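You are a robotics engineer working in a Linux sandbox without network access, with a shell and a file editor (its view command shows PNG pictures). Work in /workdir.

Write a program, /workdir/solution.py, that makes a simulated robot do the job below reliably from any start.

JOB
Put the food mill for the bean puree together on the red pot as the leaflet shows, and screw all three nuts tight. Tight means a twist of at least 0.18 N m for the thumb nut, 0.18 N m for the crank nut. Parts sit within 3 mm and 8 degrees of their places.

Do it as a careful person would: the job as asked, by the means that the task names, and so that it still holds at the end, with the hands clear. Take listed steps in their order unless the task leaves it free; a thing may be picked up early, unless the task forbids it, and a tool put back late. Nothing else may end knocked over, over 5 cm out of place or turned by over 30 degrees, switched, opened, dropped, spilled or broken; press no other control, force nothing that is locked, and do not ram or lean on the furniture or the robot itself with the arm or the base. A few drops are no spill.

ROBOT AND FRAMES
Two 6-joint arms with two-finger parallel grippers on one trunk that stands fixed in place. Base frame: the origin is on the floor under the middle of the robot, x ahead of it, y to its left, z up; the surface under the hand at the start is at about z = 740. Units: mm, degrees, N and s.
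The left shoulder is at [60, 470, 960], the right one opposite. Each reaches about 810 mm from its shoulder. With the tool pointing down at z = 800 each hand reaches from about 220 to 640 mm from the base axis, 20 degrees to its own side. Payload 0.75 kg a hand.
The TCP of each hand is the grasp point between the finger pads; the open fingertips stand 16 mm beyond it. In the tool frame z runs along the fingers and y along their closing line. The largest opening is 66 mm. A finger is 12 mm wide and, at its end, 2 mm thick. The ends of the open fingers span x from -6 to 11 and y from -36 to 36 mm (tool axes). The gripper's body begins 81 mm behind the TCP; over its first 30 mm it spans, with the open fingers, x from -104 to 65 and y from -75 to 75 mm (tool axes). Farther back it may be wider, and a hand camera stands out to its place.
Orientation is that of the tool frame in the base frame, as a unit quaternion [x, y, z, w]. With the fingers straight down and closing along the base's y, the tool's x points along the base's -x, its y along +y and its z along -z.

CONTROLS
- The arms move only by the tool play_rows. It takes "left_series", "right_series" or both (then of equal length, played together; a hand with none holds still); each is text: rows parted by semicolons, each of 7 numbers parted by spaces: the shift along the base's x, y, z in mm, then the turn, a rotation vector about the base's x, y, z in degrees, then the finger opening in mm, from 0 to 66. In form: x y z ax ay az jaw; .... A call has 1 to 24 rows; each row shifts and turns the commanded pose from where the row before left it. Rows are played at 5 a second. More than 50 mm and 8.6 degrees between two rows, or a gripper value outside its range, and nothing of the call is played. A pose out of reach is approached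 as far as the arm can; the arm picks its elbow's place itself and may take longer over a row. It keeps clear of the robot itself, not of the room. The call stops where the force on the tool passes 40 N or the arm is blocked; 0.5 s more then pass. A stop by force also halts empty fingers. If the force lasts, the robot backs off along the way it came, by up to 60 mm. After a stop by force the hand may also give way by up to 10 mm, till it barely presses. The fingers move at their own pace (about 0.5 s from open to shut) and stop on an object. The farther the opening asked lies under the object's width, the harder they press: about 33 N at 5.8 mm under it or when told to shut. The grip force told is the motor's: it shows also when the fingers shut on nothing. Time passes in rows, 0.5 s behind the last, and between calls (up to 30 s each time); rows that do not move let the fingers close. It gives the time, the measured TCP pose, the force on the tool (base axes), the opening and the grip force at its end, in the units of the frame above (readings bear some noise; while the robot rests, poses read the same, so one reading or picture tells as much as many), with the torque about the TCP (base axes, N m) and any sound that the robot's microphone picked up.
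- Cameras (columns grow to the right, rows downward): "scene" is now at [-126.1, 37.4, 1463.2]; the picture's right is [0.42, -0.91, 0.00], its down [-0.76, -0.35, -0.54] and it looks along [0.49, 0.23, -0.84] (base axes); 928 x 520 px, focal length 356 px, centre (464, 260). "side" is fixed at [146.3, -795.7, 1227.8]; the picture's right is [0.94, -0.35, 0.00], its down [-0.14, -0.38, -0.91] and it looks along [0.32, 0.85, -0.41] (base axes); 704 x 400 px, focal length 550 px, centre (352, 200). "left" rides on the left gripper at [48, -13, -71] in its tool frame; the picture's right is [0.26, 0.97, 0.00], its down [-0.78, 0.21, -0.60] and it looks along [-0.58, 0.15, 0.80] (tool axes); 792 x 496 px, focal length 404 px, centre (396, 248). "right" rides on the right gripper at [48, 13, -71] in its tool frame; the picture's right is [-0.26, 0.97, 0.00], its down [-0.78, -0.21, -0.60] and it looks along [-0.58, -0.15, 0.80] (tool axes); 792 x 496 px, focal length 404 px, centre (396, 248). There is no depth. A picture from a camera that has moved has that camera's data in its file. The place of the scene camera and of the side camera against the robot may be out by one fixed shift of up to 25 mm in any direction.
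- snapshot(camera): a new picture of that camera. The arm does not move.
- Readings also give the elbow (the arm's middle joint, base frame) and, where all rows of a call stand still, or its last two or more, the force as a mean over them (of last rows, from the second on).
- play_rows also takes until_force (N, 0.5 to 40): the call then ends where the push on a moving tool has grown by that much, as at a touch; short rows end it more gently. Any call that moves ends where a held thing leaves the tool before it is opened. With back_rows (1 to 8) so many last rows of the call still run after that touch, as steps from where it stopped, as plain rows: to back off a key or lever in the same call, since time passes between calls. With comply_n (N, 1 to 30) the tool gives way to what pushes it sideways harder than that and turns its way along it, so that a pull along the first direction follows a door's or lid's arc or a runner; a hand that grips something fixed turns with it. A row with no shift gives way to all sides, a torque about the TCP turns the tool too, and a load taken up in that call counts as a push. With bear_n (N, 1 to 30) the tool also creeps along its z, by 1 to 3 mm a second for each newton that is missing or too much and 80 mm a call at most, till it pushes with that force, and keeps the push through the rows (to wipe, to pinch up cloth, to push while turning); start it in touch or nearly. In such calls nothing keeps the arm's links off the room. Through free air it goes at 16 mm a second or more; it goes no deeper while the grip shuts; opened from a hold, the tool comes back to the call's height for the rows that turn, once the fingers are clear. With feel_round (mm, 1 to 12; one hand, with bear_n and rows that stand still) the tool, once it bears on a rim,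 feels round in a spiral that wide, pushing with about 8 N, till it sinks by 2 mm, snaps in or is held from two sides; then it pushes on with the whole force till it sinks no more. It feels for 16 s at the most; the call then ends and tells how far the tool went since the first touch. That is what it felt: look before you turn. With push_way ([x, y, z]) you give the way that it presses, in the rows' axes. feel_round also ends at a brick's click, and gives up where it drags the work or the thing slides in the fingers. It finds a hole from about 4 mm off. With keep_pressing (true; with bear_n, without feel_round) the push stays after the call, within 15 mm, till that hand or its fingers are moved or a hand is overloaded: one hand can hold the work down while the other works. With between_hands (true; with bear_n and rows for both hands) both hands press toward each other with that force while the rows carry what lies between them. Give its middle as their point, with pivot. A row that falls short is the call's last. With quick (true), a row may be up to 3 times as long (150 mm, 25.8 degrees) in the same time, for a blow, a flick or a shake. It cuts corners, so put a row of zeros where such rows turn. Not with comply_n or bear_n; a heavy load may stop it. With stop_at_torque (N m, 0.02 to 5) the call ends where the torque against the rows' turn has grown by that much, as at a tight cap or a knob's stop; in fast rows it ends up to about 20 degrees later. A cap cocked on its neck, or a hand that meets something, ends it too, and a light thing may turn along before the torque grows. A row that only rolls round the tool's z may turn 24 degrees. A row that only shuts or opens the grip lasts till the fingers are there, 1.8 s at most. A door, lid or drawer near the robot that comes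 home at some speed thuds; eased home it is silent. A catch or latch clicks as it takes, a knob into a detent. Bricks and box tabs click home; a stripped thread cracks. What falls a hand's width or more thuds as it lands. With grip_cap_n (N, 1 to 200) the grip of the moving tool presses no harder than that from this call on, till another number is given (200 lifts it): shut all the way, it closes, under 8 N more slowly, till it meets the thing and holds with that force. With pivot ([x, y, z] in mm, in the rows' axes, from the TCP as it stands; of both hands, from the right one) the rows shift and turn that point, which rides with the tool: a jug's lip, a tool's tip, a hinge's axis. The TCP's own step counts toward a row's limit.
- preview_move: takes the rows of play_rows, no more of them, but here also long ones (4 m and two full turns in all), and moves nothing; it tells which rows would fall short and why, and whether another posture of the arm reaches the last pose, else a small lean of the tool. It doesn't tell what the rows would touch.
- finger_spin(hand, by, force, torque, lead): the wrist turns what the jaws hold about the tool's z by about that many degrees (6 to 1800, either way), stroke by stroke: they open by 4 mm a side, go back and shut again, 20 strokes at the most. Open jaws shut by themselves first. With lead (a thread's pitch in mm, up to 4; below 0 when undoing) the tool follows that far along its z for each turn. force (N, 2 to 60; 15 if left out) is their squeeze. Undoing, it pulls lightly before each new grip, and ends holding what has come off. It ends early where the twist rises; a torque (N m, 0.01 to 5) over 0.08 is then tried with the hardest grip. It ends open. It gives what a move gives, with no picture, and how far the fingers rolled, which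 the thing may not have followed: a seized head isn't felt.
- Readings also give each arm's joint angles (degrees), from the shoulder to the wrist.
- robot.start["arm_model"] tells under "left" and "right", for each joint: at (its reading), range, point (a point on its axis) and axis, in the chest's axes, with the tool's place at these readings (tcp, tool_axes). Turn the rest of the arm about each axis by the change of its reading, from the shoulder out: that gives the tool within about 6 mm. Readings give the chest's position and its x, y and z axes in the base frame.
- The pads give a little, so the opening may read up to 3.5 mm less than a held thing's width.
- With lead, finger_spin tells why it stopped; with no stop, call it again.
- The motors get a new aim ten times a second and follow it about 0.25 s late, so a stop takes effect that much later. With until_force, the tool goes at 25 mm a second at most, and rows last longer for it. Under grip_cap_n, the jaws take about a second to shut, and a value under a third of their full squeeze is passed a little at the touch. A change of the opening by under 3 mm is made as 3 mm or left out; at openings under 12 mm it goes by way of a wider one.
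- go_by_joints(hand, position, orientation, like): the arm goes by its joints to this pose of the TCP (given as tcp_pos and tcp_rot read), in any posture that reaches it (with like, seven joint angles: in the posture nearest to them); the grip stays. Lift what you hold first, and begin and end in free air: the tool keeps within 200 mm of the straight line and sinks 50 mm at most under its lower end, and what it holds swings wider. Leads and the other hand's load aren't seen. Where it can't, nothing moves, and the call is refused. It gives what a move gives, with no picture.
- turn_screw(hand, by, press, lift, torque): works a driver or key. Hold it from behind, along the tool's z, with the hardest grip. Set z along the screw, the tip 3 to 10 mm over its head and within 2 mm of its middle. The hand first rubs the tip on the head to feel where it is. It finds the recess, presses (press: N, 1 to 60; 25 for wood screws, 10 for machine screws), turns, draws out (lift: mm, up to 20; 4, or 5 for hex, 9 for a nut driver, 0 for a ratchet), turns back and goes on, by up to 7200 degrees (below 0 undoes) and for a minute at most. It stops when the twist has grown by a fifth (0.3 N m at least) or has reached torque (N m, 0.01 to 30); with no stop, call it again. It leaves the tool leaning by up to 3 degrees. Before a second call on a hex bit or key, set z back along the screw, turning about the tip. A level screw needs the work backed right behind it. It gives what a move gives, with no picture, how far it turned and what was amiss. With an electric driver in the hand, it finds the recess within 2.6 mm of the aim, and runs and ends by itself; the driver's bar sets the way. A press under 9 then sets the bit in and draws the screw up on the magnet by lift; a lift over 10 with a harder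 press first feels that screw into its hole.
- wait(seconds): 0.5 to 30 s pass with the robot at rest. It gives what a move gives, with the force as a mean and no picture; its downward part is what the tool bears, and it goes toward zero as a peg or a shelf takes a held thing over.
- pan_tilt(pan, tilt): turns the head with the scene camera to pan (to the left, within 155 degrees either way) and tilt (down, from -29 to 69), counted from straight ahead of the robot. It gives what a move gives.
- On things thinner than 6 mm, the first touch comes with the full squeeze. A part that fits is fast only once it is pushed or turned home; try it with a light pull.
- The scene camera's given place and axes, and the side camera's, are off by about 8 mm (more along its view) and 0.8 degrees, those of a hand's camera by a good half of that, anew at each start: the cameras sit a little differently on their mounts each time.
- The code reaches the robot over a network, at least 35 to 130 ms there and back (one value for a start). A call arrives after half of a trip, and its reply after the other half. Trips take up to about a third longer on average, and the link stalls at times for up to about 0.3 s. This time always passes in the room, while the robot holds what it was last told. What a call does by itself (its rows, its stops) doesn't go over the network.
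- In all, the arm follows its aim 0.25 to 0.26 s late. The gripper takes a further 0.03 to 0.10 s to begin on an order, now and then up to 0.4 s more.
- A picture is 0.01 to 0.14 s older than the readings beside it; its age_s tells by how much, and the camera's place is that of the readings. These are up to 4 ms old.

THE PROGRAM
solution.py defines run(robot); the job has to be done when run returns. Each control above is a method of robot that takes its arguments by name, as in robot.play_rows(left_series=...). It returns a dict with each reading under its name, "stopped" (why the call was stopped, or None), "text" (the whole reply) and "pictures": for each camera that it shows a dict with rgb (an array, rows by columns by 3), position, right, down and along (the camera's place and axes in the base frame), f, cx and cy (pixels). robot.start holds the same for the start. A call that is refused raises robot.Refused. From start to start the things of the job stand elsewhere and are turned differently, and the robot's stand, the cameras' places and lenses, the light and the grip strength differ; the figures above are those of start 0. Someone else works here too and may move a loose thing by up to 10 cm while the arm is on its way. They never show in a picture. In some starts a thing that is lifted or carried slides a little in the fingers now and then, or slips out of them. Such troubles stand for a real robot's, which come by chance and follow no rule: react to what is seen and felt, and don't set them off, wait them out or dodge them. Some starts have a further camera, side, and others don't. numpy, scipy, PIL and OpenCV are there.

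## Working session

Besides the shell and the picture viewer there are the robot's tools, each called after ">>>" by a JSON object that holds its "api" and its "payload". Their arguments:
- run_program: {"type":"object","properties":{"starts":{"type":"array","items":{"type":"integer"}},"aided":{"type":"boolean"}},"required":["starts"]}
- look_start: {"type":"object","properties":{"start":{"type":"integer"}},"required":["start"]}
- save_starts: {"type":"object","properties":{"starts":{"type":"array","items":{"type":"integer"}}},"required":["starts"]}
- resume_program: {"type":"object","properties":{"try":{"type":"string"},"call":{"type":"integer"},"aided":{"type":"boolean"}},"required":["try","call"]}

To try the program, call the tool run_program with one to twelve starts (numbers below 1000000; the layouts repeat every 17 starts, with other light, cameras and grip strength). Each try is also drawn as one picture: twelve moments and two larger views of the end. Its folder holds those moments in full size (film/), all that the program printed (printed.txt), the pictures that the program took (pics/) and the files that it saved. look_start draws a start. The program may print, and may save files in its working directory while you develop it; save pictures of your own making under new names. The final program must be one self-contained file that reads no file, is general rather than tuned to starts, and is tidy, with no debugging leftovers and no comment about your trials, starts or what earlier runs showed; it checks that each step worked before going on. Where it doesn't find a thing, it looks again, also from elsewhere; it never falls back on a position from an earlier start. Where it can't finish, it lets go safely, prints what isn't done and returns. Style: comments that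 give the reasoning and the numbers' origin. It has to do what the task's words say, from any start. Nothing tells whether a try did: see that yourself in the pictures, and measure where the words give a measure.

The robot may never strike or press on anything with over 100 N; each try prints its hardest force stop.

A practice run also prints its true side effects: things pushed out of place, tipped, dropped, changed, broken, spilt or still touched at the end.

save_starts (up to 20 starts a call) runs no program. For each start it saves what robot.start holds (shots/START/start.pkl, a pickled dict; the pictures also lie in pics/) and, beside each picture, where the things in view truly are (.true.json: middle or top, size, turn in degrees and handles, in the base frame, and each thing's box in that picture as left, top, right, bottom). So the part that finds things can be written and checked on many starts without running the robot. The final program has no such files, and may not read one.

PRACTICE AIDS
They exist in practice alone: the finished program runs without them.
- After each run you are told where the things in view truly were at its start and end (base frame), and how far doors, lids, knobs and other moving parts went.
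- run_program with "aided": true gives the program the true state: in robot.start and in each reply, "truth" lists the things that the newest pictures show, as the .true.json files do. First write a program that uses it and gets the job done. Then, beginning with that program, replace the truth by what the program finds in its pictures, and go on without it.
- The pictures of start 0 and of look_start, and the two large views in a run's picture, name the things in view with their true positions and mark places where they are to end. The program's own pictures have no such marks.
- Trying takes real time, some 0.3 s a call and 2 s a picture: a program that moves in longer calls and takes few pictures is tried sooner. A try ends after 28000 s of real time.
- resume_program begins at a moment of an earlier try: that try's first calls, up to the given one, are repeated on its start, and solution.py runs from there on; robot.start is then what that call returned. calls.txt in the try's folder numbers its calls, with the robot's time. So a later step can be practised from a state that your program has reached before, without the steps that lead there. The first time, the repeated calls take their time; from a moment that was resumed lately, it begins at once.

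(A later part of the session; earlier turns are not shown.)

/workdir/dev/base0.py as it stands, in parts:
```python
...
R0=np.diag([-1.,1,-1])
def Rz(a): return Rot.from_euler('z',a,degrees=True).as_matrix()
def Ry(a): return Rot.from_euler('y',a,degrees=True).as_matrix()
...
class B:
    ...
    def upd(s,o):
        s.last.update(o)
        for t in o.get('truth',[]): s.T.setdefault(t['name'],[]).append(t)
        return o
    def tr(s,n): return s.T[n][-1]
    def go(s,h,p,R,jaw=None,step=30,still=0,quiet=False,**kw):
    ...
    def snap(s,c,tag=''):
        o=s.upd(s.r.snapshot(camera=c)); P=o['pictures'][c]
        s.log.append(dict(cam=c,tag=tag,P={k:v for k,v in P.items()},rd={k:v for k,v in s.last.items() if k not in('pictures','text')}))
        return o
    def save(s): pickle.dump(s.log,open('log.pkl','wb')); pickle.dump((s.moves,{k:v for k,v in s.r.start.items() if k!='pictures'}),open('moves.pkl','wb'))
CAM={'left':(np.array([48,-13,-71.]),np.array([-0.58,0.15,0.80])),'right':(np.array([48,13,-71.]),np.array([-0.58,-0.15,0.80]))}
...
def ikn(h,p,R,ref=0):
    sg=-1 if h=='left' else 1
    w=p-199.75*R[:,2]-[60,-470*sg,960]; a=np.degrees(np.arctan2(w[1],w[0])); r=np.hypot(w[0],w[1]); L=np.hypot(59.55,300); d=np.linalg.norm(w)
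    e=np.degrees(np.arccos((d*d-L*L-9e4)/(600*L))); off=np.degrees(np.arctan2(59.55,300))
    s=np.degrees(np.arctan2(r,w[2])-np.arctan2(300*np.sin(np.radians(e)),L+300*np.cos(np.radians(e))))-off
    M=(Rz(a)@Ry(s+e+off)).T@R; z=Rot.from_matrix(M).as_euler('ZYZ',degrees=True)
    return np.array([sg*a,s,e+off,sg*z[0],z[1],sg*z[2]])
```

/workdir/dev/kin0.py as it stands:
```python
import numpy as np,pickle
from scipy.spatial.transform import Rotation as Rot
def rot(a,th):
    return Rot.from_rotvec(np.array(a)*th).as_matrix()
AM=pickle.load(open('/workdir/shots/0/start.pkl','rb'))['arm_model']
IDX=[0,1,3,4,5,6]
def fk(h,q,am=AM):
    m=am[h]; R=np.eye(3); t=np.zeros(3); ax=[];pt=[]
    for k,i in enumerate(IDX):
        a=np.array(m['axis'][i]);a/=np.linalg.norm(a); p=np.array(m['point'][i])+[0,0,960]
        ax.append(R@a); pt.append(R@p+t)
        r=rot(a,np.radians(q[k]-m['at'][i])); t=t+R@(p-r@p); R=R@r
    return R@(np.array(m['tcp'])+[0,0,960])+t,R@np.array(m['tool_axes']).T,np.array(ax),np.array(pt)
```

>>> {"api": "run_program", "payload": {"starts": [6,4], "aided": true}}

```text
start 6: the program ran to its end; ended at 212 s after 131 calls; force stops 0; side effects: none; picture: runs/006_start6/film.png
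truly, at the start (base frame, mm): enamel pot middle [540.0, 115.0, 782.0], turned 0.0 degrees; mill bowl middle [562.0, 456.0, 790.0], turned 173.0 degrees; sieve disc middle [568.0, -338.0, 749.0], turned -131.0 degrees; mill paddle middle [558.0, -105.0, 792.0], turned -60.0 degrees; spacer bush middle [352.0, -413.0, 761.0], turned 47.0 degrees; bridge bar middle [345.0, 366.0, 745.0], turned 89.0 degrees; crank middle [291.0, 138.0, 763.0], turned 69.0 degrees; thumb nut middle [314.0, -166.0, 749.0], turned -137.0 degrees; thumb nut middle [417.0, -372.0, 749.0], turned -119.0 degrees; crank nut middle [346.0, -110.0, 751.0], turned -59.0 degrees
truly, at the end (base frame, mm): enamel pot middle [429.0, 141.0, 782.0], turned -7.0 degrees; mill bowl middle [562.0, 456.0, 790.0], turned 173.0 degrees; sieve disc middle [568.0, -338.0, 749.0], turned -131.0 degrees; mill paddle middle [558.0, -105.0, 792.0], turned -60.0 degrees; spacer bush middle [352.0, -413.0, 761.0], turned 47.0 degrees; bridge bar middle [345.0, 366.0, 745.0], turned 89.0 degrees; crank middle [291.0, 138.0, 763.0], turned 69.0 degrees; thumb nut middle [314.0, -166.0, 749.0], turned -137.0 degrees; thumb nut middle [417.0, -372.0, 749.0], turned -119.0 degrees; crank nut middle [346.0, -110.0, 751.0], turned -59.0 degrees; rice pan middle [362.0, -664.0, 761.0], turned -90.0 degrees; leaflet middle [776.0, 70.0, 873.0], turned -88.0 degrees; bean pan middle [560.0, -648.0, 761.0], turned -90.0 degrees
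7] [ 0.2 -0.8  0.6] F [4.2, -3.1, 5.6] 7.0 
l go [445.6 176.8 812. ] err [10.1  5.8  5.5] [-0.3 -2.3  1. ] F [14.4, -5.4, 2.8] 6.2 
{'name': 'enamel pot', 'centre': [526.0, 117.0, 782.0], 'size': [190.0, 253.0, 85.0], 'yaw': -4.0, 'tilt': 0, 'foot_top_z': [740.0, 825.0]}
l go [425.6 182.8 812. ] err [10.1  6.8  5.4] [-0.2 -2.2  1.2] F [13.4, -6.2, 0.6] 6.2 
{'name': 'enamel pot', 'centre': [506.0, 124.0, 782.0], 'size': [190.0, 253.0, 85.0], 'yaw': -4.0, 'tilt': 0, 'foot_top_z': [740.0, 825.0]}
l go [405.6 188.8 812. ] err [10.1  6.2  5.4] [-0.1 -1.9  1.3] F [13.3, -4.8, 1.3] 6.2 
{'name': 'enamel pot', 'centre': [486.0, 130.0, 782.0], 'size': [190.0, 253.0, 85.0], 'yaw': -4.0, 'tilt': 0, 'foot_top_z': [740.0, 825.0]}
l go [385.6 194.8 812. ] err [10.7  6.   5.2] [-0.1 -1.9  1.2] F [11.7, -5.3, 1.4] 6.2 
{'name': 'enamel pot', 'centre': [466.0, 135.0, 782.0], 'size': [190.0, 253.0, 85.0], 'yaw': -4.0, 'tilt': 0, 'foot_top_z': [740.0, 825.0]}
l go [365.6 200.8 812. ] err [8.9 6.  5.2] [-0.  -1.8  1. ] F [12.0, -6.7, 0.3] 6.2 
{'name': 'enamel pot', 'centre': [444.0, 140.0, 782.0], 'size': [190.0, 253.0, 85.0], 'yaw': -5.0, 'tilt': 0, 'foot_top_z': [740.0, 825.0]}
l go [365.6 200.8 820. ] err [ 3.6  8.1 -2.8] [ 0.9 -0.7  1.3] F [9.3, -4.6, -8.4] 5.9 
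{'name': 'enamel pot', 'centre': [438.0, 142.0, 782.0], 'size': [190.0, 253.0, 85.0], 'yaw': -5.0, 'tilt': 0, 'foot_top_z': [740.0, 825.0]}
l go [365.6 200.8 830. ] err [ -2.8  10.8 -12.2] [1.8 0.7 1.2] F [9.2, -5.2, -16.6] 5.5 
{'name': 'enamel pot', 'centre': [431.0, 145.0, 783.0], 'size': [190.0, 253.0, 85.0], 'yaw': -6.0, 'tilt': 0, 'foot_top_z': [740.0, 825.0]}
l go [365.6 200.8 845. ] err [ -8.   12.9 -17.5] [2.6 1.4 0.6] F [6.6, -4.9, -18.4] 5.9 
{'name': 'enamel pot', 'centre': [425.0, 148.0, 787.0], 'size': [190.0, 253.0, 85.0], 'yaw': -6.0, 'tilt': 3, 'foot_top_z': [737.0, 838.0]}
l go [365.6 200.8 860. ] err [-11.8  12.3 -21. ] [3.  2.2 0. ] F [2.3, -1.8, -19.0] 6.6 
{'name': 'enamel pot', 'centre': [420.0, 150.0, 793.0], 'size': [190.0, 253.0, 85.0], 'yaw': -5.0, 'tilt': 7, 'foot_top_z': [733.0, 853.0]}
l go [365.6 200.8 812. ] err [-4.   7.5  6.5] [ 1.1 -0.1  0.6] F [-4.8, 5.2, 13.8] 5.5 
{'name': 'enamel pot', 'centre': [429.0, 141.0, 782.0], 'size': [190.0, 253.0, 85.0], 'yaw': -7.0, 'tilt': 0, 'foot_top_z': [740.0, 825.0]}
l go [365.6 200.8 812. ] err [-3.6  7.2  6.4] [ 1.  -0.3  0.7] F [1.9, -1.0, -0.7] 30.4 
l go [365.6 200.8 920. ] err [-4.   5.8 -6.4] [1.1 0.3 0.3] F [-0.4, -0.6, -3.1] 30.4

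start 4: the program ran to its end; ended at 217 s after 131 calls; force stops 0; side effects: none; picture: runs/006_start4/film.png
truly, at the start (base frame, mm): enamel pot middle [555.0, 130.0, 782.0], turned -87.0 degrees; mill bowl middle [601.0, 411.0, 790.0], turned 92.0 degrees; sieve disc middle [649.0, -291.0, 749.0], turned -25.0 degrees; mill paddle middle [624.0, -76.0, 792.0], turned -44.0 degrees; spacer bush middle [323.0, -215.0, 761.0], turned 157.0 degrees; bridge bar middle [390.0, 415.0, 745.0], turned -54.0 degrees; crank middle [383.0, 137.0, 763.0], turned -81.0 degrees; thumb nut middle [525.0, -267.0, 749.0], turned 120.0 degrees; thumb nut middle [346.0, -282.0, 749.0], turned -120.0 degrees; crank nut middle [500.0, -116.0, 751.0], turned -126.0 degrees
truly, at the end (base frame, mm): enamel pot middle [451.0, 168.0, 784.0], turned -86.0 degrees; mill bowl middle [601.0, 411.0, 790.0], turned 92.0 degrees; sieve disc middle [649.0, -291.0, 749.0], turned -25.0 degrees; mill paddle middle [624.0, -76.0, 792.0], turned -44.0 degrees; spacer bush middle [323.0, -215.0, 761.0], turned 157.0 degrees; bridge bar middle [390.0, 415.0, 745.0], turned -54.0 degrees; crank middle [351.0, 129.0, 763.0], turned -62.0 degrees; thumb nut middle [525.0, -267.0, 749.0], turned 120.0 degrees; thumb nut middle [346.0, -282.0, 749.0], turned -120.0 degrees; crank nut middle [500.0, -116.0, 751.0], turned -126.0 degrees; rice pan middle [412.0, -614.0, 761.0], turned -90.0 degrees; bean pan middle [610.0, -598.0, 761.0], turned -90.0 degrees
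7] [ 0.2 -1.2 -0.1] F [0.8, -0.2, 4.2] 5.7 
l go [460.6 191.8 812. ] err [6.7 1.3 5.8] [-0.2 -1.7  0.6] F [13.2, -6.8, 2.7] 5.7 
{'name': 'enamel pot', 'centre': [541.0, 138.0, 782.0], 'size': [190.0, 253.0, 85.0], 'yaw': -87.0, 'tilt': 0, 'foot_top_z': [740.0, 825.0]}
l go [440.6 197.8 812. ] err [9.3 3.2 5.7] [-0.3 -1.9  0.9] F [14.0, -7.1, 3.3] 5.9 
{'name': 'enamel pot', 'centre': [524.0, 146.0, 782.0], 'size': [190.0, 253.0, 85.0], 'yaw': -87.0, 'tilt': 0, 'foot_top_z': [740.0, 825.0]}
l go [420.6 203.8 812. ] err [9.2 4.7 5.6] [-0.2 -1.7  1.1] F [13.1, -6.2, 0.5] 5.7 
{'name': 'enamel pot', 'centre': [505.0, 154.0, 782.0], 'size': [190.0, 253.0, 85.0], 'yaw': -87.0, 'tilt': 0, 'foot_top_z': [740.0, 825.0]}
l go [400.6 209.8 812. ] err [9.9 5.2 5.7] [-0.3 -1.8  1.2] F [12.9, -5.5, 1.6] 5.9 
{'name': 'enamel pot', 'centre': [485.0, 161.0, 782.0], 'size': [190.0, 253.0, 85.0], 'yaw': -86.0, 'tilt': 0, 'foot_top_z': [740.0, 825.0]}
l go [380.6 215.8 812. ] err [10.2  4.7  5.5] [-0.1 -1.7  1.4] F [13.2, -5.4, 0.5] 5.7 
{'name': 'enamel pot', 'centre': [466.0, 167.0, 782.0], 'size': [190.0, 253.0, 85.0], 'yaw': -86.0, 'tilt': 0, 'foot_top_z': [740.0, 825.0]}
l go [380.6 215.8 820. ] err [ 4.1  6.4 -2.5] [ 0.5 -1.   1.3] F [10.6, -5.6, -6.0] 5.7 
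{'name': 'enamel pot', 'centre': [460.0, 169.0, 782.0], 'size': [190.0, 253.0, 85.0], 'yaw': -86.0, 'tilt': 0, 'foot_top_z': [740.0, 825.0]}
l go [380.6 215.8 830. ] err [ -2.7   8.4 -11.5] [1.6 0.4 0.9] F [7.6, -3.2, -13.9] 5.7 
{'name': 'enamel pot', 'centre': [453.0, 172.0, 783.0], 'size': [190.0, 253.0, 85.0], 'yaw': -85.0, 'tilt': 0, 'foot_top_z': [740.0, 826.0]}
l go [380.6 215.8 845. ] err [ -7.2  12.2 -16.9] [2.5 1.5 0.9] F [4.4, -1.9, -17.7] 5.6 
{'name': 'enamel pot', 'centre': [446.0, 175.0, 788.0], 'size': [190.0, 253.0, 85.0], 'yaw': -86.0, 'tilt': 3, 'foot_top_z': [736.0, 839.0]}
l go [380.6 215.8 860. ] err [ -8.5  12.4 -20.3] [2.8 1.9 0.9] F [2.4, -1.7, -18.4] 6.1 
{'name': 'enamel pot', 'centre': [443.0, 176.0, 793.0], 'size': [190.0, 253.0, 85.0], 'yaw': -87.0, 'tilt': 7, 'foot_top_z': [732.0, 855.0]}
l go [380.6 215.8 812. ] err [-3.7  7.1  8.6] [ 1.  -0.2  0.7] F [-4.1, 4.9, 12.7] 5.6 
{'name': 'enamel pot', 'centre': [451.0, 168.0, 784.0], 'size': [190.0, 253.0, 85.0], 'yaw': -86.0, 'tilt': 1, 'foot_top_z': [739.0, 830.0]}
l go [380.6 215.8 812. ] err [-3.3  6.2  8.7] [ 0.8 -0.3  0.7] F [1.3, -0.9, 0.4] 29.6 
l go [380.6 215.8 920. ] err [-2.8  5.5 -5.4] [1.3 0.4 0.7] F [0.7, -0.6, -3.9] 29.6
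```

```bash
cd /workdir; ls runs; cat runs/*6_start6/printed.txt | cut -c1-220
```

```text
002_start6
003_start0
005_start14
006_start4
006_start6
r go [ 330 -400 1030] err [2.1 0.  0.9] [ 0.2  0.3 -0.3] F [5.2, 1.5, 1.7] 65.9 
l go [330 300 950] err [-1.1 -1.5  7.6] [-0.5  0.5  0. ] F [4.9, -4.4, -0.4] 65.9 
l go [520 200 930] err [-6.2  1.2 -1. ] [-0.8  1.8  0.1] F [-8.9, 5.4, -1.4] 65.9 
l go [600 200 950] err [ -3.   -1.9 -13.2] [-0.3  2.  -1.1] F [10.8, -5.6, 0.0] 65.9 
l go [ 330  400 1030] err [-1.7 -2.3  8.1] [-1.1 -0.1 -0.1] F [4.5, -1.3, 0.0] 65.9 
r go [ 330 -300  950] err [ 0.7 -3.1  3.3] [ 0.5 -0.3  0. ] F [0.3, -1.0, 1.8] 65.9 
r go [ 520 -200  930] err [-6.2 -0.3 -4. ] [ 0.2  1.1 -0.2] F [-9.7, -5.3, -1.5] 65.9 
r go [ 600 -200  950] err [ -4.1  -0.2 -18.1] [-0.2  1.7  0.9] F [10.6, 5.7, 0.3] 65.9 
r go [ 330 -400 1030] err [ 2.7 -1.1 -0.1] [ 0.5 -0.2 -0.2] F [4.5, 1.1, 1.6] 65.9 
time 195.30751180648804 181.6
l go [465.6 170.8 900. ] err [-1.9  5.5  0.8] [ 0.5 -0.3 -0. ] F [-7.1, 5.3, -0.6] 40.2 
l go [465.6 170.8 812. ] err [0.6 2.9 6.2] [ 0.1 -0.7 -0. ] F [0.5, 0.4, 1.4] 40.2 
l go [465.6 170.8 812. ] err [0.9 3.1 5.7] [ 0.2 -0.8  0.6] F [4.2, -3.1, 5.6] 7.0 
l go [445.6 176.8 812. ] err [10.1  5.8  5.5] [-0.3 -2.3  1. ] F [14.4, -5.4, 2.8] 6.2 
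{'name': 'enamel pot', 'centre': [526.0, 117.0, 782.0], 'size': [190.0, 253.0, 85.0], 'yaw': -4.0, 'tilt': 0, 'foot_top_z': [740.0, 825.0]}
l go [425.6 182.8 812. ] err [10.1  6.8  5.4] [-0.2 -2.2  1.2] F [13.4, -6.2, 0.6] 6.2 
{'name': 'enamel pot', 'centre': [506.0, 124.0, 782.0], 'size': [190.0, 253.0, 85.0], 'yaw': -4.0, 'tilt': 0, 'foot_top_z': [740.0, 825.0]}
l go [405.6 188.8 812. ] err [10.1  6.2  5.4] [-0.1 -1.9  1.3] F [13.3, -4.8, 1.3] 6.2 
{'name': 'enamel pot', 'centre': [486.0, 130.0, 782.0], 'size': [190.0, 253.0, 85.0], 'yaw': -4.0, 'tilt': 0, 'foot_top_z': [740.0, 825.0]}
l go [385.6 194.8 812. ] err [10.7  6.   5.2] [-0.1 -1.9  1.2] F [11.7, -5.3, 1.4] 6.2 
{'name': 'enamel pot', 'centre': [466.0, 135.0, 782.0], 'size': [190.0, 253.0, 85.0], 'yaw': -4.0, 'tilt': 0, 'foot_top_z': [740.0, 825.0]}
l go [365.6 200.8 812. ] err [8.9 6.  5.2] [-0.  -1.8  1. ] F [12.0, -6.7, 0.3] 6.2 
{'name': 'enamel pot', 'centre': [444.0, 140.0, 782.0], 'size': [190.0, 253.0, 85.0], 'yaw': -5.0, 'tilt': 0, 'foot_top_z': [740.0, 825.0]}
l go [365.6 200.8 820. ] err [ 3.6  8.1 -2.8] [ 0.9 -0.7  1.3] F [9.3, -4.6, -8.4] 5.9 
{'name': 'enamel pot', 'centre': [438.0, 142.0, 782.0], 'size': [190.0, 253.0, 85.0], 'yaw': -5.0, 'tilt': 0, 'foot_top_z': [740.0, 825.0]}
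l go [365.6 200.8 830. ] err [ -2.8  10.8 -12.2] [1.8 0.7 1.2] F [9.2, -5.2, -16.6] 5.5 
{'name': 'enamel pot', 'centre': [431.0, 145.0, 783.0], 'size': [190.0, 253.0, 85.0], 'yaw': -6.0, 'tilt': 0, 'foot_top_z': [740.0, 825.0]}
l go [365.6 200.8 845. ] err [ -8.   12.9 -17.5] [2.6 1.4 0.6] F [6.6, -4.9, -18.4] 5.9 
{'name': 'enamel pot', 'centre': [425.0, 148.0, 787.0], 'size': [190.0, 253.0, 85.0], 'yaw': -6.0, 'tilt': 3, 'foot_top_z': [737.0, 838.0]}
l go [365.6 200.8 860. ] err [-11.8  12.3 -21. ] [3.  2.2 0. ] F [2.3, -1.8, -19.0] 6.6 
{'name': 'enamel pot', 'centre': [420.0, 150.0, 793.0], 'size': [190.0, 253.0, 85.0], 'yaw': -5.0, 'tilt': 7, 'foot_top_z': [733.0, 853.0]}
l go [365.6 200.8 812. ] err [-4.   7.5  6.5] [ 1.1 -0.1  0.6] F [-4.8, 5.2, 13.8] 5.5 
{'name': 'enamel pot', 'centre': [429.0, 141.0, 782.0], 'size': [190.0, 253.0, 85.0], 'yaw': -7.0, 'tilt': 0, 'foot_top_z': [740.0, 825.0]}
l go [365.6 200.8 812. ] err [-3.6  7.2  6.4] [ 1.  -0.3  0.7] F [1.9, -1.0, -0.7] 30.4 
l go [365.6 200.8 920. ] err [-4.   5.8 -6.4] [1.1 0.3 0.3] F [-0.4, -0.6, -3.1] 30.4 
```

```bash
cd /workdir; cat > /tmp/b.py <<'E'
import sys,re; sys.path.insert(0,'dev')
from base0 import *
from kin0 import fk
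import matplotlib
E
python3 /tmp/b.py 2>&1 | tail -1
cat > /tmp/b.py <<'E'
import sys,re; sys.path.insert(0,'dev')
from base0 import *
from kin0 import fk
np.set_printoptions(precision=2)
M,S=pickle.load(open('runs/006_start6/moves.pkl','rb'))
print(M[3]['o']['text'][:700])
for m in M[19:37]:
    h=m['h'];o=m['o']; qc=ikn(h,m['p'],m['R']); q=ikn(h,np.array(o[h+'_tcp_pos']),Rot.from_quat(o[h+'_tcp_rot']).as_matrix())
    a,Ra,ax,pt=fk(h,q); tau=np.cross(ax,a-pt)@o[h+'_wrist_force']/1000+ax@o[h+'_ft_torque']
    print(qc[:3],q-qc,tau)
for run in('006_start6','006_start4'):
  M,S=pickle.load(open(f'runs/{run}/moves.pkl','rb')); i=1
  for hh in range(2):
    for pp in range(3):
        E=[];T=[]
        for m in M[i:i+18]:
            h=m['h'];o=m['o']; qc=ikn(h,m['p'],m['R']); q=ikn(h,np.array(o[h+'_tcp_pos']),Rot.from_quat(o[h+'_tcp_rot']).as_matrix())
            a,Ra,ax,pt=fk(h,q); E.append((q-qc)); T.append(np.cross(ax,a-pt)@o[h+'_wrist_force']/1000+ax@o[h+'_ft_torque'])
        E=np.array(E);T=np.array(T); sg=np.array([1,1,-1,1,1,1])
        up=E[[2,3,17]].mean(0); dn=E[[9,10,11]].mean(0); K=[np.polyfit(E[:,j],T[:,j],1)[0] for j in range(6)]
        print(run,h,qc.round(0),'d',(dn-up)/2*sg,'mid',(dn+up)/2,'K',np.array(K),'tmid',(T[[2,3,17]].mean(0)+T[[9,10,11]].mean(0))/2)
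        i+=18
    i+=1
E
python3 /tmp/b.py
```

```text
ModuleNotFoundError: No module named 'matplotlib'
t: 8.2
left_tcp_pos: [324.1, 290.3, 954.8]
left_tcp_rot: [-0.015, 1.0, -0.009, -0.026]
left_wrist_force: [-0.4, 0.9, -0.3]
left_mean force: [-3.04, 2.33, -1.51]
left_ft_torque: [0.06, 0.08, -0.02]
left_gripper_width: 65.9
left_grip_force: 0.1
left_joint angles: [32.6, -2.6, 0.0, 113.7, 2.7, 70.8, 33.4]
left_elbow: [98.8, 445.1, 1261.9]
right_tcp_pos: [331.3, -400.3, 1030.3]
right_tcp_rot: [0.002, 1.0, 0.002, -0.003]
right_wrist_force: [4.2, 1.8, 1.4]
right_mean force: [3.83, 2.06, 1.74]
right_ft_torque: [-0.05, 0.09, -0.07]
right_gripper_width: 65.9
right_grip_force: 0.0
right_joint angles: [14.2, -14.4, 0.0, 111.2, 0.3, 83.5, 14.3]
right_elbow: [43.0, -473.9, 1265.1]
left joints allow a tur
[30.41 38.85 56.22] [-0.38 -0.52  1.14  1.6   0.49 -0.4 ] [-0.11  1.01  2.75 -0.01  2.02  0.05]
[30.91 39.85 55.22] [-0.8  -0.34  0.52  1.22  0.75 -0.87] [ 0.32  1.37  3.13 -0.06  2.19 -0.09]
[31.41 40.85 54.22] [-0.84  0.17 -0.15  1.32  1.19 -0.87] [-0.43  1.12  3.16 -0.33  2.45 -0.1 ]
[31.91 41.85 53.22] [-0.61 -0.07  0.3   1.04  0.84 -0.55] [-0.16  1.69  3.34 -0.27  2.33 -0.07]
[31.66 41.35 53.72] [-0.34  0.45 -0.33  1.4   1.35 -0.02] [0.22 0.86 1.65 0.09 1.16 0.04]
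[31.41 40.85 54.22] [-0.27  1.1  -1.24  1.49  1.99 -0.28] [-0.02  0.8   0.81  0.07  0.34  0.09]
[31.16 40.35 54.72] [-0.21  1.56 -1.29  1.41  1.62 -0.08] [ 0.02 -0.91 -2.88  0.2  -2.28  0.09]
[30.91 39.85 55.22] [-0.4   1.37 -0.8   1.75  1.17 -0.4 ] [ 0.33 -0.81 -2.83  0.27 -2.28  0.08]
[30.66 39.35 55.72] [-0.35  1.45 -1.01  1.7   1.45 -0.17] [ 0.23 -0.05 -2.22  0.19 -2.13  0.08]
[30.41 38.85 56.22] [-0.25  1.72 -1.23  1.51  1.45 -0.36] [-0.01 -0.61 -3.06  0.06 -2.59  0.07]
[29.91 37.85 57.22] [-0.4   1.67 -1.14  1.6   1.3  -0.67] [ 0.4  -0.75 -3.22  0.26 -2.61  0.06]
[29.41 36.85 58.22] [-0.31  1.75 -1.3   1.66  1.6  -0.49] [ 0.04 -1.03 -3.25  0.11 -2.46  0.05]
[29.66 37.35 57.72] [-0.59  1.23 -0.79  1.5   1.06 -0.95] [ 0.09 -0.01 -1.43 -0.03 -1.35 -0.01]
[29.91 37.85 57.22] [-0.83  0.75 -0.57  1.54  1.32 -0.98] [-0.43  1.02  1.79 -0.23  1.18 -0.07]
[30.16 38.35 56.72] [-0.7   0.29 -0.66  1.18  1.46 -1.11] [ 0.23  0.46  1.27  0.02  1.01 -0.02]
[30.41 38.85 56.22] [-0.82 -0.08 -0.22  1.49  0.87 -1.06] [-0.05 -0.05  0.84 -0.11  0.89 -0.03]
[30.66 39.35 55.72] [-0.75  0.49 -0.87  1.42  1.52 -0.9 ] [ 0.23  1.27  2.97 -0.01  2.16 -0.03]
[30.91 39.85 55.22] [-0.66  0.49 -0.83  1.27  1.48 -0.56] [-0.3   1.1   3.06 -0.26  2.31 -0.07]
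006_start6 left [ 33.  -2. 115.   1.  69.  33.] d [0.2  0.41 0.32 0.14 0.02 0.07] mid [-0.5  -0.78 -0.06  0.91  0.68 -0.83] K [ 0.29 -0.74  3.22  0.58 -1.52  0.14] tmid [-0.    0.16 -0.16 -0.02 -0.16  0.02]
006_start6 left [31. 40. 55.  1. 86. -9.] d [0.19 0.76 0.5  0.19 0.14 0.08] mid [-0.51  0.95 -0.72  1.4   1.31 -0.58] K [ 0.36 -0.96  2.64  0.6  -2.09  0.14] tmid [-0.08  0.25  0.01 -0.07 -0.09 -0.01]
006_start6 left [28. 33. 68. -4. 50. 11.] d [0.23 0.64 0.28 0.25 0.08 0.2 ] mid [-0.55  0.41  0.31  2.06  0.43 -1.97] K [ 0.96 -0.88  5.26  0.35 -0.55  0.12] tmid [-0.13  0.53  0.38 -0.04  0.15 -0.  ]
006_start6 right [ 33.  -2. 115.   1.  69.  33.] d [0.33 0.44 0.46 0.19 0.1  0.3 ] mid [-0.02 -0.59  0.63  0.03  0.06 -0.1 ] K [ 0.35 -0.63  3.82  0.56 -3.6   0.2 ] tmid [ 0.06  0.18  0.19 -0.03 -0.01 -0.02]
006_start6 right [31. 40. 55.  1. 86. -9.] d [0.31 0.84 0.63 0.07 0.24 0.35] mid [-0.33  0.29  1.12  0.74 -0.22 -0.36] K [ 0.44 -1.01  4.04  0.59 -3.73  0.24] tmid [ 0.08  0.37  0.26 -0.03  0.06 -0.01]
006_start6 right [28. 33. 68. -4. 50. 11.] d [0.2  0.86 0.64 0.23 0.19 0.25] mid [-0.16  0.48  1.14  0.87 -0.55 -0.72] K [ 1.44 -0.32  3.12  0.31 -2.16  0.2 ] tmid [ 0.05  0.23 -0.05  0.01 -0.07  0.01]
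006_start4 left [ 33.  -2. 115.   1.  69.  33.] d [0.31 0.38 0.36 0.11 0.08 0.39] mid [-0.3  -0.65 -0.15  0.5   0.71 -0.41] K [ 0.47 -0.46  4.07  0.63 -2.03  0.21] tmid [-0.01  0.21  0.05 -0.02 -0.08  0.02]
006_start4 left [31. 40. 55.  1. 86. -9.] d [0.18 0.82 0.41 0.19 0.09 0.24] mid [-0.46  0.94 -0.94  1.25  1.23 -0.38] K [ 0.48 -1.05  4.18  0.51 -1.85  0.19] tmid [ 0.08  0.15 -0.33 -0.01 -0.35 -0.02]
006_start4 left [28. 33. 68. -4. 50. 11.] d [0.28 0.94 0.76 0.07 0.36 0.34] mid [-0.35  0.54  0.13  1.68  0.31 -1.43] K [ 0.57 -0.31  3.21  0.11  0.28  0.21] tmid [-0.02  0.44  0.01 -0.02 -0.09 -0.01]
006_start4 right [ 33.  -2. 115.   1.  69.  33.] d [0.12 0.63 0.66 0.27 0.3  0.09] mid [-0.2  -0.51  0.29  0.42  0.33 -0.24] K [ 0.43 -0.35  3.43  0.55 -2.81  0.24] tmid [-0.03  0.21  0.04 -0.06 -0.1   0.01]
006_start4 right [31. 40. 55.  1. 86. -9.] d [ 0.12  0.77  0.27  0.17 -0.12  0.19] mid [-0.39  0.8   0.04  0.96  0.48 -0.47] K [ 0.56 -0.96  3.61  0.71  0.14  0.22] tmid [ 0.21  0.13 -0.29  0.04 -0.31  0.  ]
006_start4 right [28. 33. 68. -4. 50. 11.] d [0.14 0.94 0.71 0.3  0.23 0.16] mid [-0.42  0.6   0.61  1.55 -0.06 -1.37] K [ 1.1  -0.14  3.03  0.26 -3.64  0.22] tmid [-0.25  0.76  0.44 -0.09  0.1  -0.01]
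```

```bash
cd /workdir; cat dev/base0.py > solution.py; cat >> solution.py <<'E'
def reach_ok(h,p,R):
    w=p-200*R[:,2]-[60,470 if h=='left' else -470,960]
    if np.linalg.norm(w)>595 or np.linalg.norm(w[:2])<170: return False
    q=ikn(h,p,R); return abs(q[3])<100 and 10<q[4]<122 and abs(q[5])<170 and q[1]<68
def view(b,h,c,dist,tilt,zmin,az=None,tag=''):
    c=np.array(c,float); sh=np.array([60,470 if h=='left' else -470]); a0=np.degrees(np.arctan2(*(c[:2]-sh)[::-1]))
    for da in (0,10,-10,20,-20,30,-30):
        R=Rz(a0+(az or 0)+da)@Ry(-tilt)@R0
        a=CAM[h][1]+np.array([0.15,0,0.1]); a/=np.linalg.norm(a)
        p=c-R@a*dist-R@CAM[h][0]
        if p[2]>=zmin and reach_ok(h,p,R):
            cur=b.cmd[h]
            if np.linalg.norm(cur[0]-p)>60 and min(cur[0][2],p[2])<890:
                b.go(h,[*cur[0][:2],max(cur[0][2],890)],cur[1],step=45,quiet=True); b.go(h,[*p[:2],max(p[2],890)],R,step=45,quiet=True)
            b.go(h,p,R,still=3,step=45,quiet=True); b.snap(h,tag); return True
    print('no view',h,tag,dist,tilt,az,p)
def run(robot):
    b=B(robot); C=lambda n:np.array(b.tr(n)['centre'],float)
    b.go('right',[300,-500,1030],R0,step=45)
    h='left'
    for j in (66,50,30,10,0,66):
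        b.go(h,[300,650,900],R0,jaw=j,still=3,step=45,quiet=True); b.snap(h,'finger')
    for n,c in (('bowl',[480,583,800]),('pot',[517,263,800])):
        for t,az in ((-15,0),(0,50),(0,-50),(25,0),(40,30)): view(b,h,c,290,t,860,az,n)
    for y in (465,700): view(b,h,[485,y,825],150,10,860,0,'stud')
    view(b,h,[480,583,790],300,45,800,0,'bowl')
    for t,az in ((-20,0),(0,60),(10,-40)): view(b,h,[316,405,745],240,t,800,az,'bar')
    view(b,h,[316,295,745],130,0,775,0,'bar')
    for t,az in ((0,0),(30,0),(20,50),(20,-50)): view(b,h,[320,96,755],160,t,780,az,'crank')
    for t,az in ((20,0),(25,30),(25,-30)): view(b,h,[310,-152,742],210,t,830,az,'sieve')
    for t,az in ((20,0),(35,0),(30,30),(30,-30)): view(b,h,[588,33,800],200,t,800,az,'paddle')
    for n in ('spacer bush','crank nut'):
        for t,az in ((0,0),(35,0)): view(b,h,C(n),150,t,790,az,n)
    b.go(h,[*b.cmd[h][0][:2],950],b.cmd[h][1],step=45)
    for y in (330,180):
      for z in (950,890):
        b.go(h,[600,y+30,z],Ry(-25)@R0,step=45,jaw=66); b.snap(h,'leaflet')
    b.go(h,[330,500,1000],R0,step=45)
    h='right'
    for j in (66,50,30,10,0,66):
        b.go(h,[400,-290,900],R0,jaw=j,still=3,step=45,quiet=True); b.snap(h,'finger')
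    for t,az in ((0,0),(35,0),(10,50)): view(b,h,[538,-137,750],130,t,775,az,'thumb')
    for t,az in ((25,0),(40,0)): view(b,h,[588,33,800],200,t,800,az,'paddle')
    for t,az in ((0,0),(35,0)): view(b,h,[379,-24,750],130,t,775,az,'crank nut')
    view(b,h,[310,-152,745],150,40,775,0,'sieve')
    b.go(h,[300,-500,1030],R0,step=45)
    b.upd(robot.pan_tilt(pan=10,tilt=52)); b.snap('scene')
    b.save()
E
```

```text
(no output)
```

>>> {"api": "run_program", "payload": {"starts": [14], "aided": true}}

```text
start 14: the program ran to its end; ended at 170 s after 144 calls; force stops 0; side effects: none; picture: runs/007_start14/film.png
truly, at the start (base frame, mm): enamel pot middle [517.0, 263.0, 782.0], turned -84.0 degrees; mill bowl middle [480.0, 583.0, 790.0], turned 94.0 degrees; sieve disc middle [310.0, -152.0, 749.0], turned 47.0 degrees; mill paddle middle [588.0, 33.0, 792.0], turned -122.0 degrees; spacer bush middle [340.0, 36.0, 761.0], turned -169.0 degrees; bridge bar middle [316.0, 405.0, 745.0], turned -91.0 degrees; crank middle [320.0, 96.0, 763.0], turned 10.0 degrees; thumb nut middle [538.0, -137.0, 749.0], turned 4.0 degrees; thumb nut middle [429.0, 67.0, 749.0], turned -176.0 degrees; crank nut middle [379.0, -24.0, 751.0], turned -124.0 degrees
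truly, at the end (base frame, mm): enamel pot middle [517.0, 263.0, 782.0], turned -84.0 degrees; mill bowl middle [480.0, 583.0, 790.0], turned 94.0 degrees; sieve disc middle [310.0, -152.0, 749.0], turned 47.0 degrees; mill paddle middle [646.0, 24.0, 792.0], turned -124.0 degrees; spacer bush middle [340.0, 36.0, 761.0], turned -169.0 degrees; bridge bar middle [316.0, 405.0, 745.0], turned -91.0 degrees; crank middle [320.0, 96.0, 763.0], turned 10.0 degrees; thumb nut middle [538.0, -137.0, 749.0], turned 4.0 degrees; thumb nut middle [429.0, 67.0, 749.0], turned -176.0 degrees; crank nut middle [379.0, -24.0, 751.0], turned -124.0 degrees; rice pan middle [362.0, -514.0, 761.0], turned -90.0 degrees; pan rack middle [380.0, -704.0, 796.0], turned -90.0 degrees; bean pan middle [560.0, -498.0, 761.0], turned -90.0 degrees; small inner pot middle [610.0, -704.0, 810.0], turned -90.0 degrees
r go [ 300 -500 1030] err [-2.8 -0.9  7.1] [ 1.   0.2 -0.3] F [1.1, -0.4, 1.7] 66.0 
no view left sieve 210 25 30 [260.70869575 -78.24455917 829.92423664]
no view left sieve 210 25 -30 [349.2284333  -72.43475792 829.92423664]
l go [338.8   5.7 950. ] err [ -2.8   8.  -18.1] [1.2 1.  0.1] F [-0.3, -0.3, -3.9] 66.0 
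l go [600 360 950] err [-11.4   2.   -5.1] [-0.2  0.4 -0.6] F [-8.4, 2.4, -1.7] 66.0 
l go [600 360 890] err [-8.   0.8  1.4] [-0.5 -0.2 -0.6] F [0.3, -0.5, 2.2] 66.0 
l go [600 210 950] err [-7.4  2.4 -7.1] [ 0.   0.4 -0.7] F [-8.8, 5.0, 0.0] 66.0 
l go [600 210 890] err [-4.6  1.7  0.4] [-0.3 -0.2 -0.3] F [2.0, -0.1, 2.8] 66.0 
l go [ 330  500 1000] err [ 0.  -0.8  3. ] [-0.9  0.   0.1] F [6.1, 0.0, 1.0] 66.0 
no view right sieve 150 40 0 [ 257.70257611 -162.92044552  782.8887636 ]
r go [ 300 -500 1030] err [-4.9  2.1  2.7] [ 1.7  0.5 -0.3] F [-3.0, 1.0, -3.3] 66.0
```

```bash
cd /workdir; cat > dev/lm.py <<'E'
import sys,pickle,numpy as np,cv2
# lm.py log out cols scale idx...
L=pickle.load(open(sys.argv[1],'rb')); cols=int(sys.argv[3]); sc=float(sys.argv[4]); ims=[]
for i in map(int,sys.argv[5:]):
    im=cv2.resize(L[i]['P']['rgb'][...,::-1],None,fx=sc,fy=sc,interpolation=cv2.INTER_AREA if sc<1 else cv2.INTER_CUBIC).copy()
    cv2.putText(im,f"{i} {L[i]['tag']}",(3,15),0,.5,(255,0,255),1); ims.append(im)
h=max(i.shape[0] for i in ims);w=max(i.shape[1] for i in ims); W=np.zeros((h*((len(ims)+cols-1)//cols),w*cols,3),np.uint8)
for k,im in enumerate(ims): W[k//cols*h:k//cols*h+im.shape[0],k%cols*w:k%cols*w+im.shape[1]]=im
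cv2.imwrite(sys.argv[2],W)
E
python3 -c "
import pickle,glob
L=pickle.load(open(glob.glob('runs/007*/log.pkl')[0],'rb')); print([(i,e['cam'][0],e['tag']) for i,e in enumerate(L)])"
```

```text
[(0, 'l', 'finger'), (1, 'l', 'finger'), (2, 'l', 'finger'), (3, 'l', 'finger'), (4, 'l', 'finger'), (5, 'l', 'finger'), (6, 'l', 'bowl'), (7, 'l', 'bowl'), (8, 'l', 'bowl'), (9, 'l', 'bowl'), (10, 'l', 'bowl'), (11, 'l', 'pot'), (12, 'l', 'pot'), (13, 'l', 'pot'), (14, 'l', 'pot'), (15, 'l', 'pot'), (16, 'l', 'stud'), (17, 'l', 'stud'), (18, 'l', 'bowl'), (19, 'l', 'bar'), (20, 'l', 'bar'), (21, 'l', 'bar'), (22, 'l', 'bar'), (23, 'l', 'crank'), (24, 'l', 'crank'), (25, 'l', 'crank'), (26, 'l', 'crank'), (27, 'l', 'sieve'), (28, 'l', 'paddle'), (29, 'l', 'paddle'), (30, 'l', 'paddle'), (31, 'l', 'paddle'), (32, 'l', 'spacer bush'), (33, 'l', 'spacer bush'), (34, 'l', 'crank nut'), (35, 'l', 'crank nut'), (36, 'l', 'leaflet'), (37, 'l', 'leaflet'), (38, 'l', 'leaflet'), (39, 'l', 'leaflet'), (40, 'r', 'finger'), (41, 'r', 'finger'), (42, 'r', 'finger'), (43, 'r', 'finger'), (44, 'r', 'finger'), (45, 'r', 'finger'), (46, 'r', 'thumb'), (47, 'r', 'thumb'), (48, 'r', 'thumb'), (49, 'r', 'paddle'), (50, 'r', 'paddle'), (51, 'r', 'crank nut'), (52, 'r', 'crank nut'), (53, 's', '')]
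```

```bash
cd /workdir; python3 dev/lm.py runs/007_start14/log.pkl /tmp/m.png 3 0.8 6 9 10 18 16 17 11 14 15 19 22 2; python3 -c "
import pickle
L=pickle.load(open('runs/007_start14/log.pkl','rb'))
for i,e in enumerate(L):
    print(i,[t['centre'] for t in e['rd']['truth'] if t['name']=='mill paddle'],end=' ')"
```

```text
0 [[588.0, 33.0, 792.0]] 1 [[588.0, 33.0, 792.0]] 2 [[588.0, 33.0, 792.0]] 3 [[588.0, 33.0, 792.0]] 4 [[588.0, 33.0, 792.0]] 5 [[588.0, 33.0, 792.0]] 6 [[588.0, 33.0, 792.0]] 7 [[588.0, 33.0, 792.0]] 8 [[588.0, 33.0, 792.0]] 9 [[588.0, 33.0, 792.0]] 10 [[588.0, 33.0, 792.0]] 11 [[588.0, 33.0, 792.0]] 12 [[588.0, 33.0, 792.0]] 13 [[588.0, 33.0, 792.0]] 14 [[588.0, 33.0, 792.0]] 15 [[588.0, 33.0, 792.0]] 16 [[588.0, 33.0, 792.0]] 17 [[588.0, 33.0, 792.0]] 18 [[588.0, 33.0, 792.0]] 19 [[588.0, 33.0, 792.0]] 20 [[588.0, 33.0, 792.0]] 21 [[588.0, 33.0, 792.0]] 22 [[588.0, 33.0, 792.0]] 23 [[588.0, 33.0, 792.0]] 24 [[588.0, 33.0, 792.0]] 25 [[588.0, 33.0, 792.0]] 26 [[588.0, 33.0, 792.0]] 27 [[588.0, 33.0, 792.0]] 28 [[588.0, 33.0, 792.0]] 29 [[588.0, 33.0, 792.0]] 30 [[588.0, 33.0, 792.0]] 31 [[646.0, 24.0, 792.0]] 32 [[646.0, 24.0, 792.0]] 33 [[646.0, 24.0, 792.0]] 34 [[646.0, 24.0, 792.0]] 35 [[646.0, 24.0, 792.0]] 36 [[646.0, 24.0, 792.0]] 37 [[646.0, 24.0, 792.0]] 38 [[646.0, 24.0, 792.0]] 39 [[646.0, 24.0, 792.0]] 40 [[646.0, 24.0, 792.0]] 41 [[646.0, 24.0, 792.0]] 42 [[646.0, 24.0, 792.0]] 43 [[646.0, 24.0, 792.0]] 44 [[646.0, 24.0, 792.0]] 45 [[646.0, 24.0, 792.0]] 46 [[646.0, 24.0, 792.0]] 47 [[646.0, 24.0, 792.0]] 48 [[646.0, 24.0, 792.0]] 49 [[646.0, 24.0, 792.0]] 50 [[646.0, 24.0, 792.0]] 51 [[646.0, 24.0, 792.0]] 52 [[646.0, 24.0, 792.0]] 53 [[646.0, 24.0, 792.0]] 
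```

View /tmp/m.png

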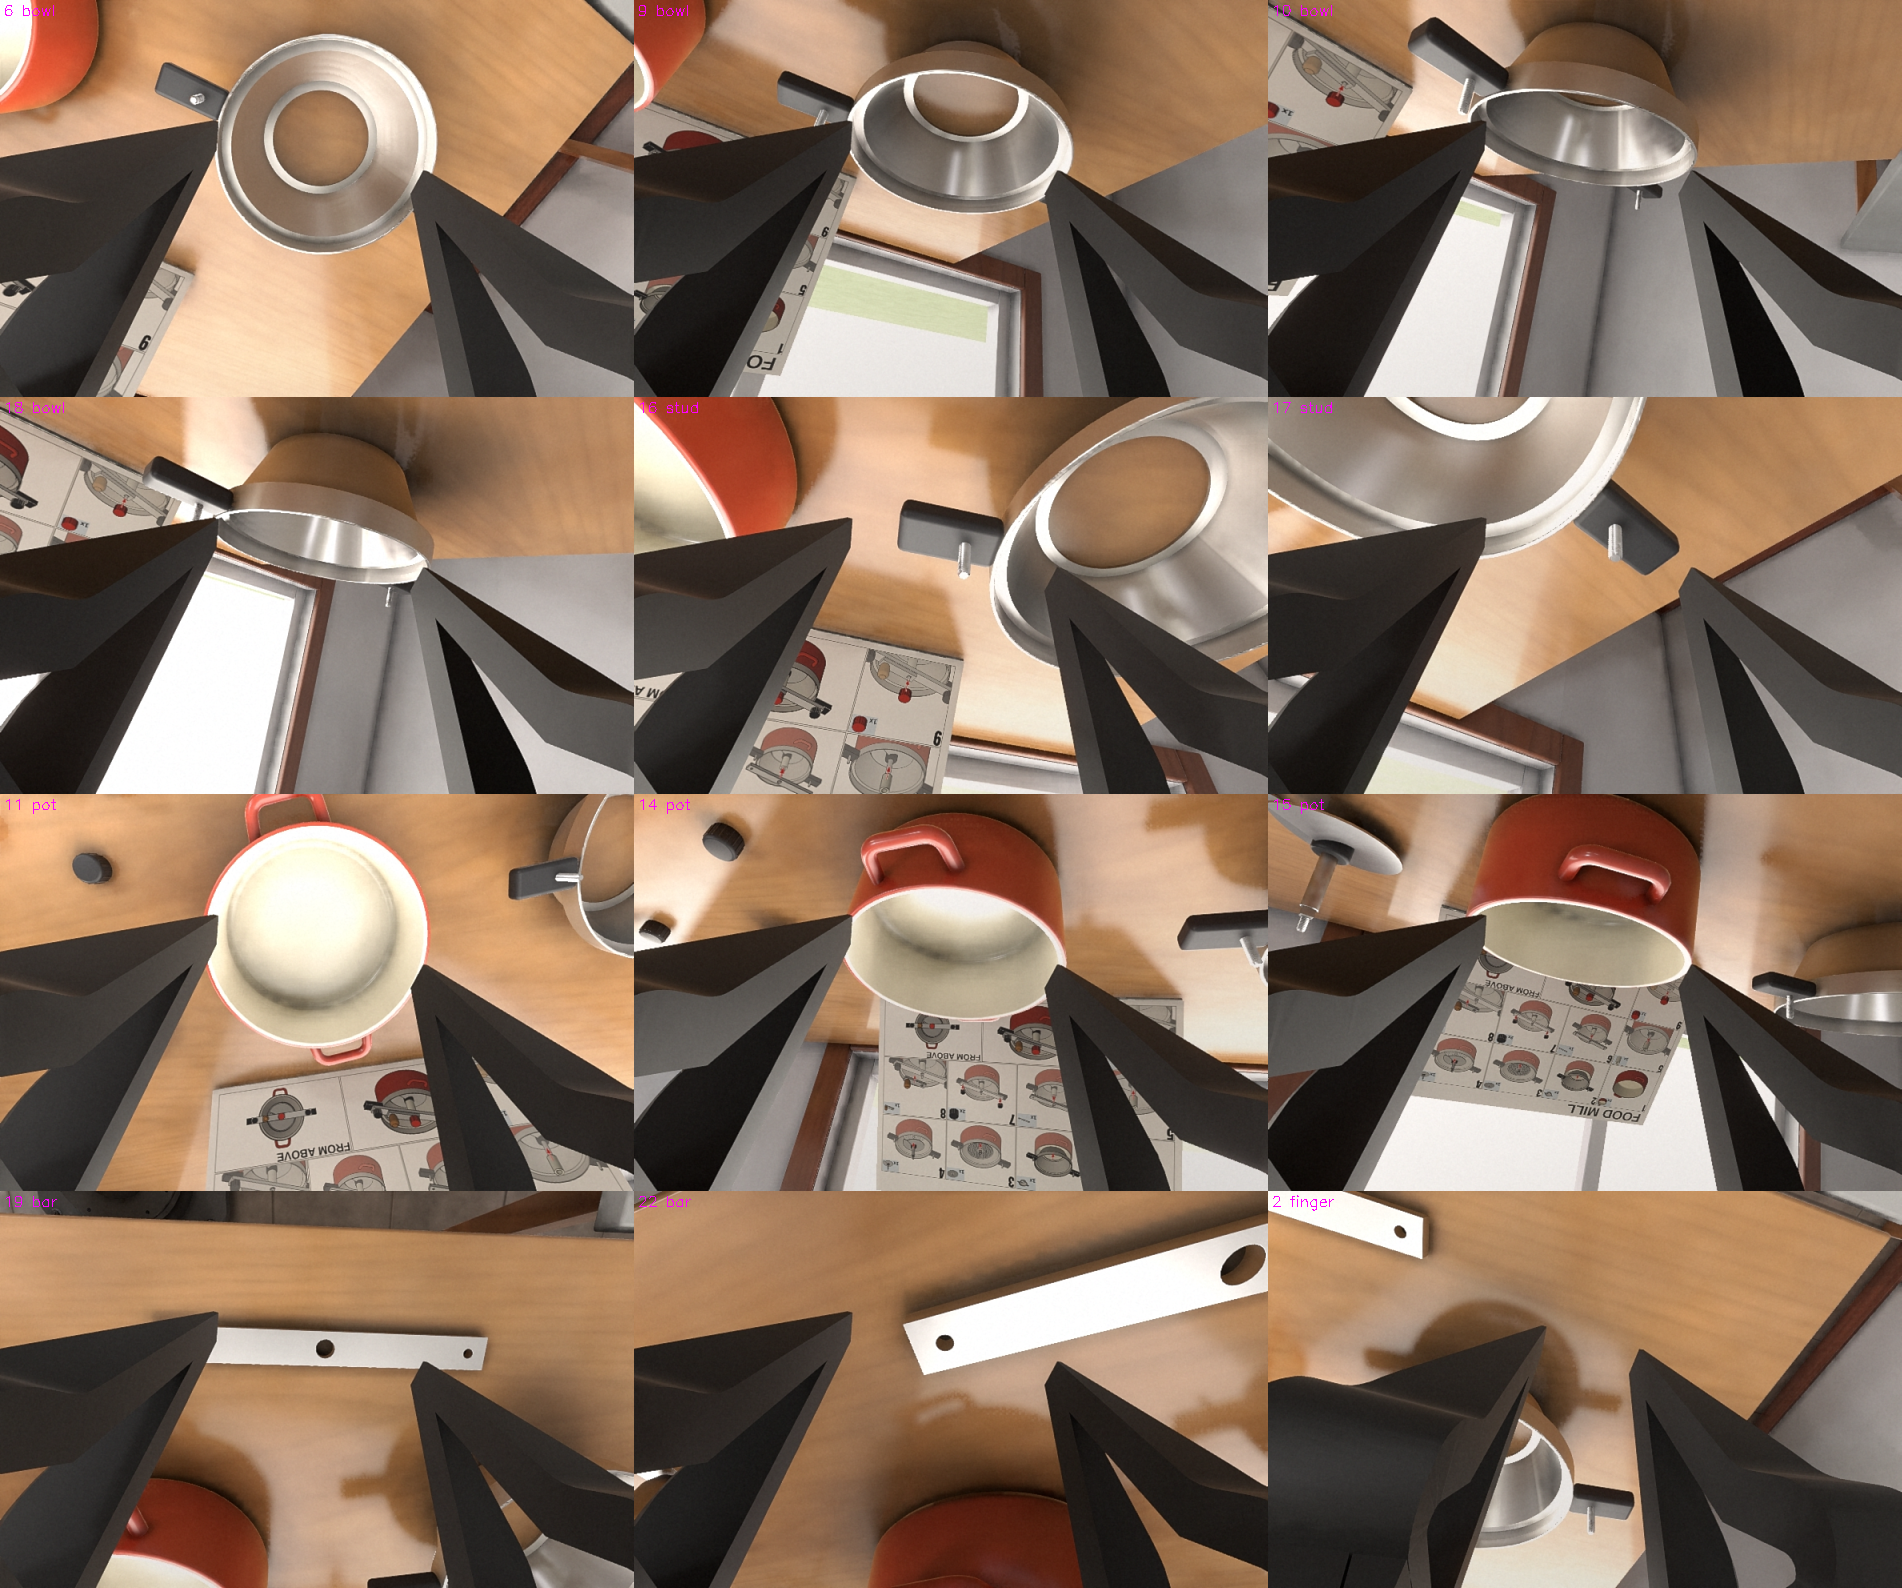

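```bash
cd /workdir; python3 dev/lm.py runs/007_start14/log.pkl /tmp/m.png 3 0.8 23 24 25 29 30 31 32 33 52 47 50 4; python3 - <<'E'
import pickle,cv2,numpy as np
L=pickle.load(open('/workdir/runs/007_start14/log.pkl','rb'))
print([ (L[i]['rd']['left_tcp_pos']) for i in (29,30,31)])
a=[cv2.resize(L[i]['P']['rgb'][::-1,::-1,::-1],None,fx=1.2,fy=1.2,interpolation=cv2.INTER_CUBIC) for i in (38,39)]
cv2.imwrite('/tmp/m2.png',np.hstack(a))
E
```

```text
[[502.2, 86.4, 850.4], [495.9, 37.0, 868.1], [537.5, 109.6, 874.0]]
```

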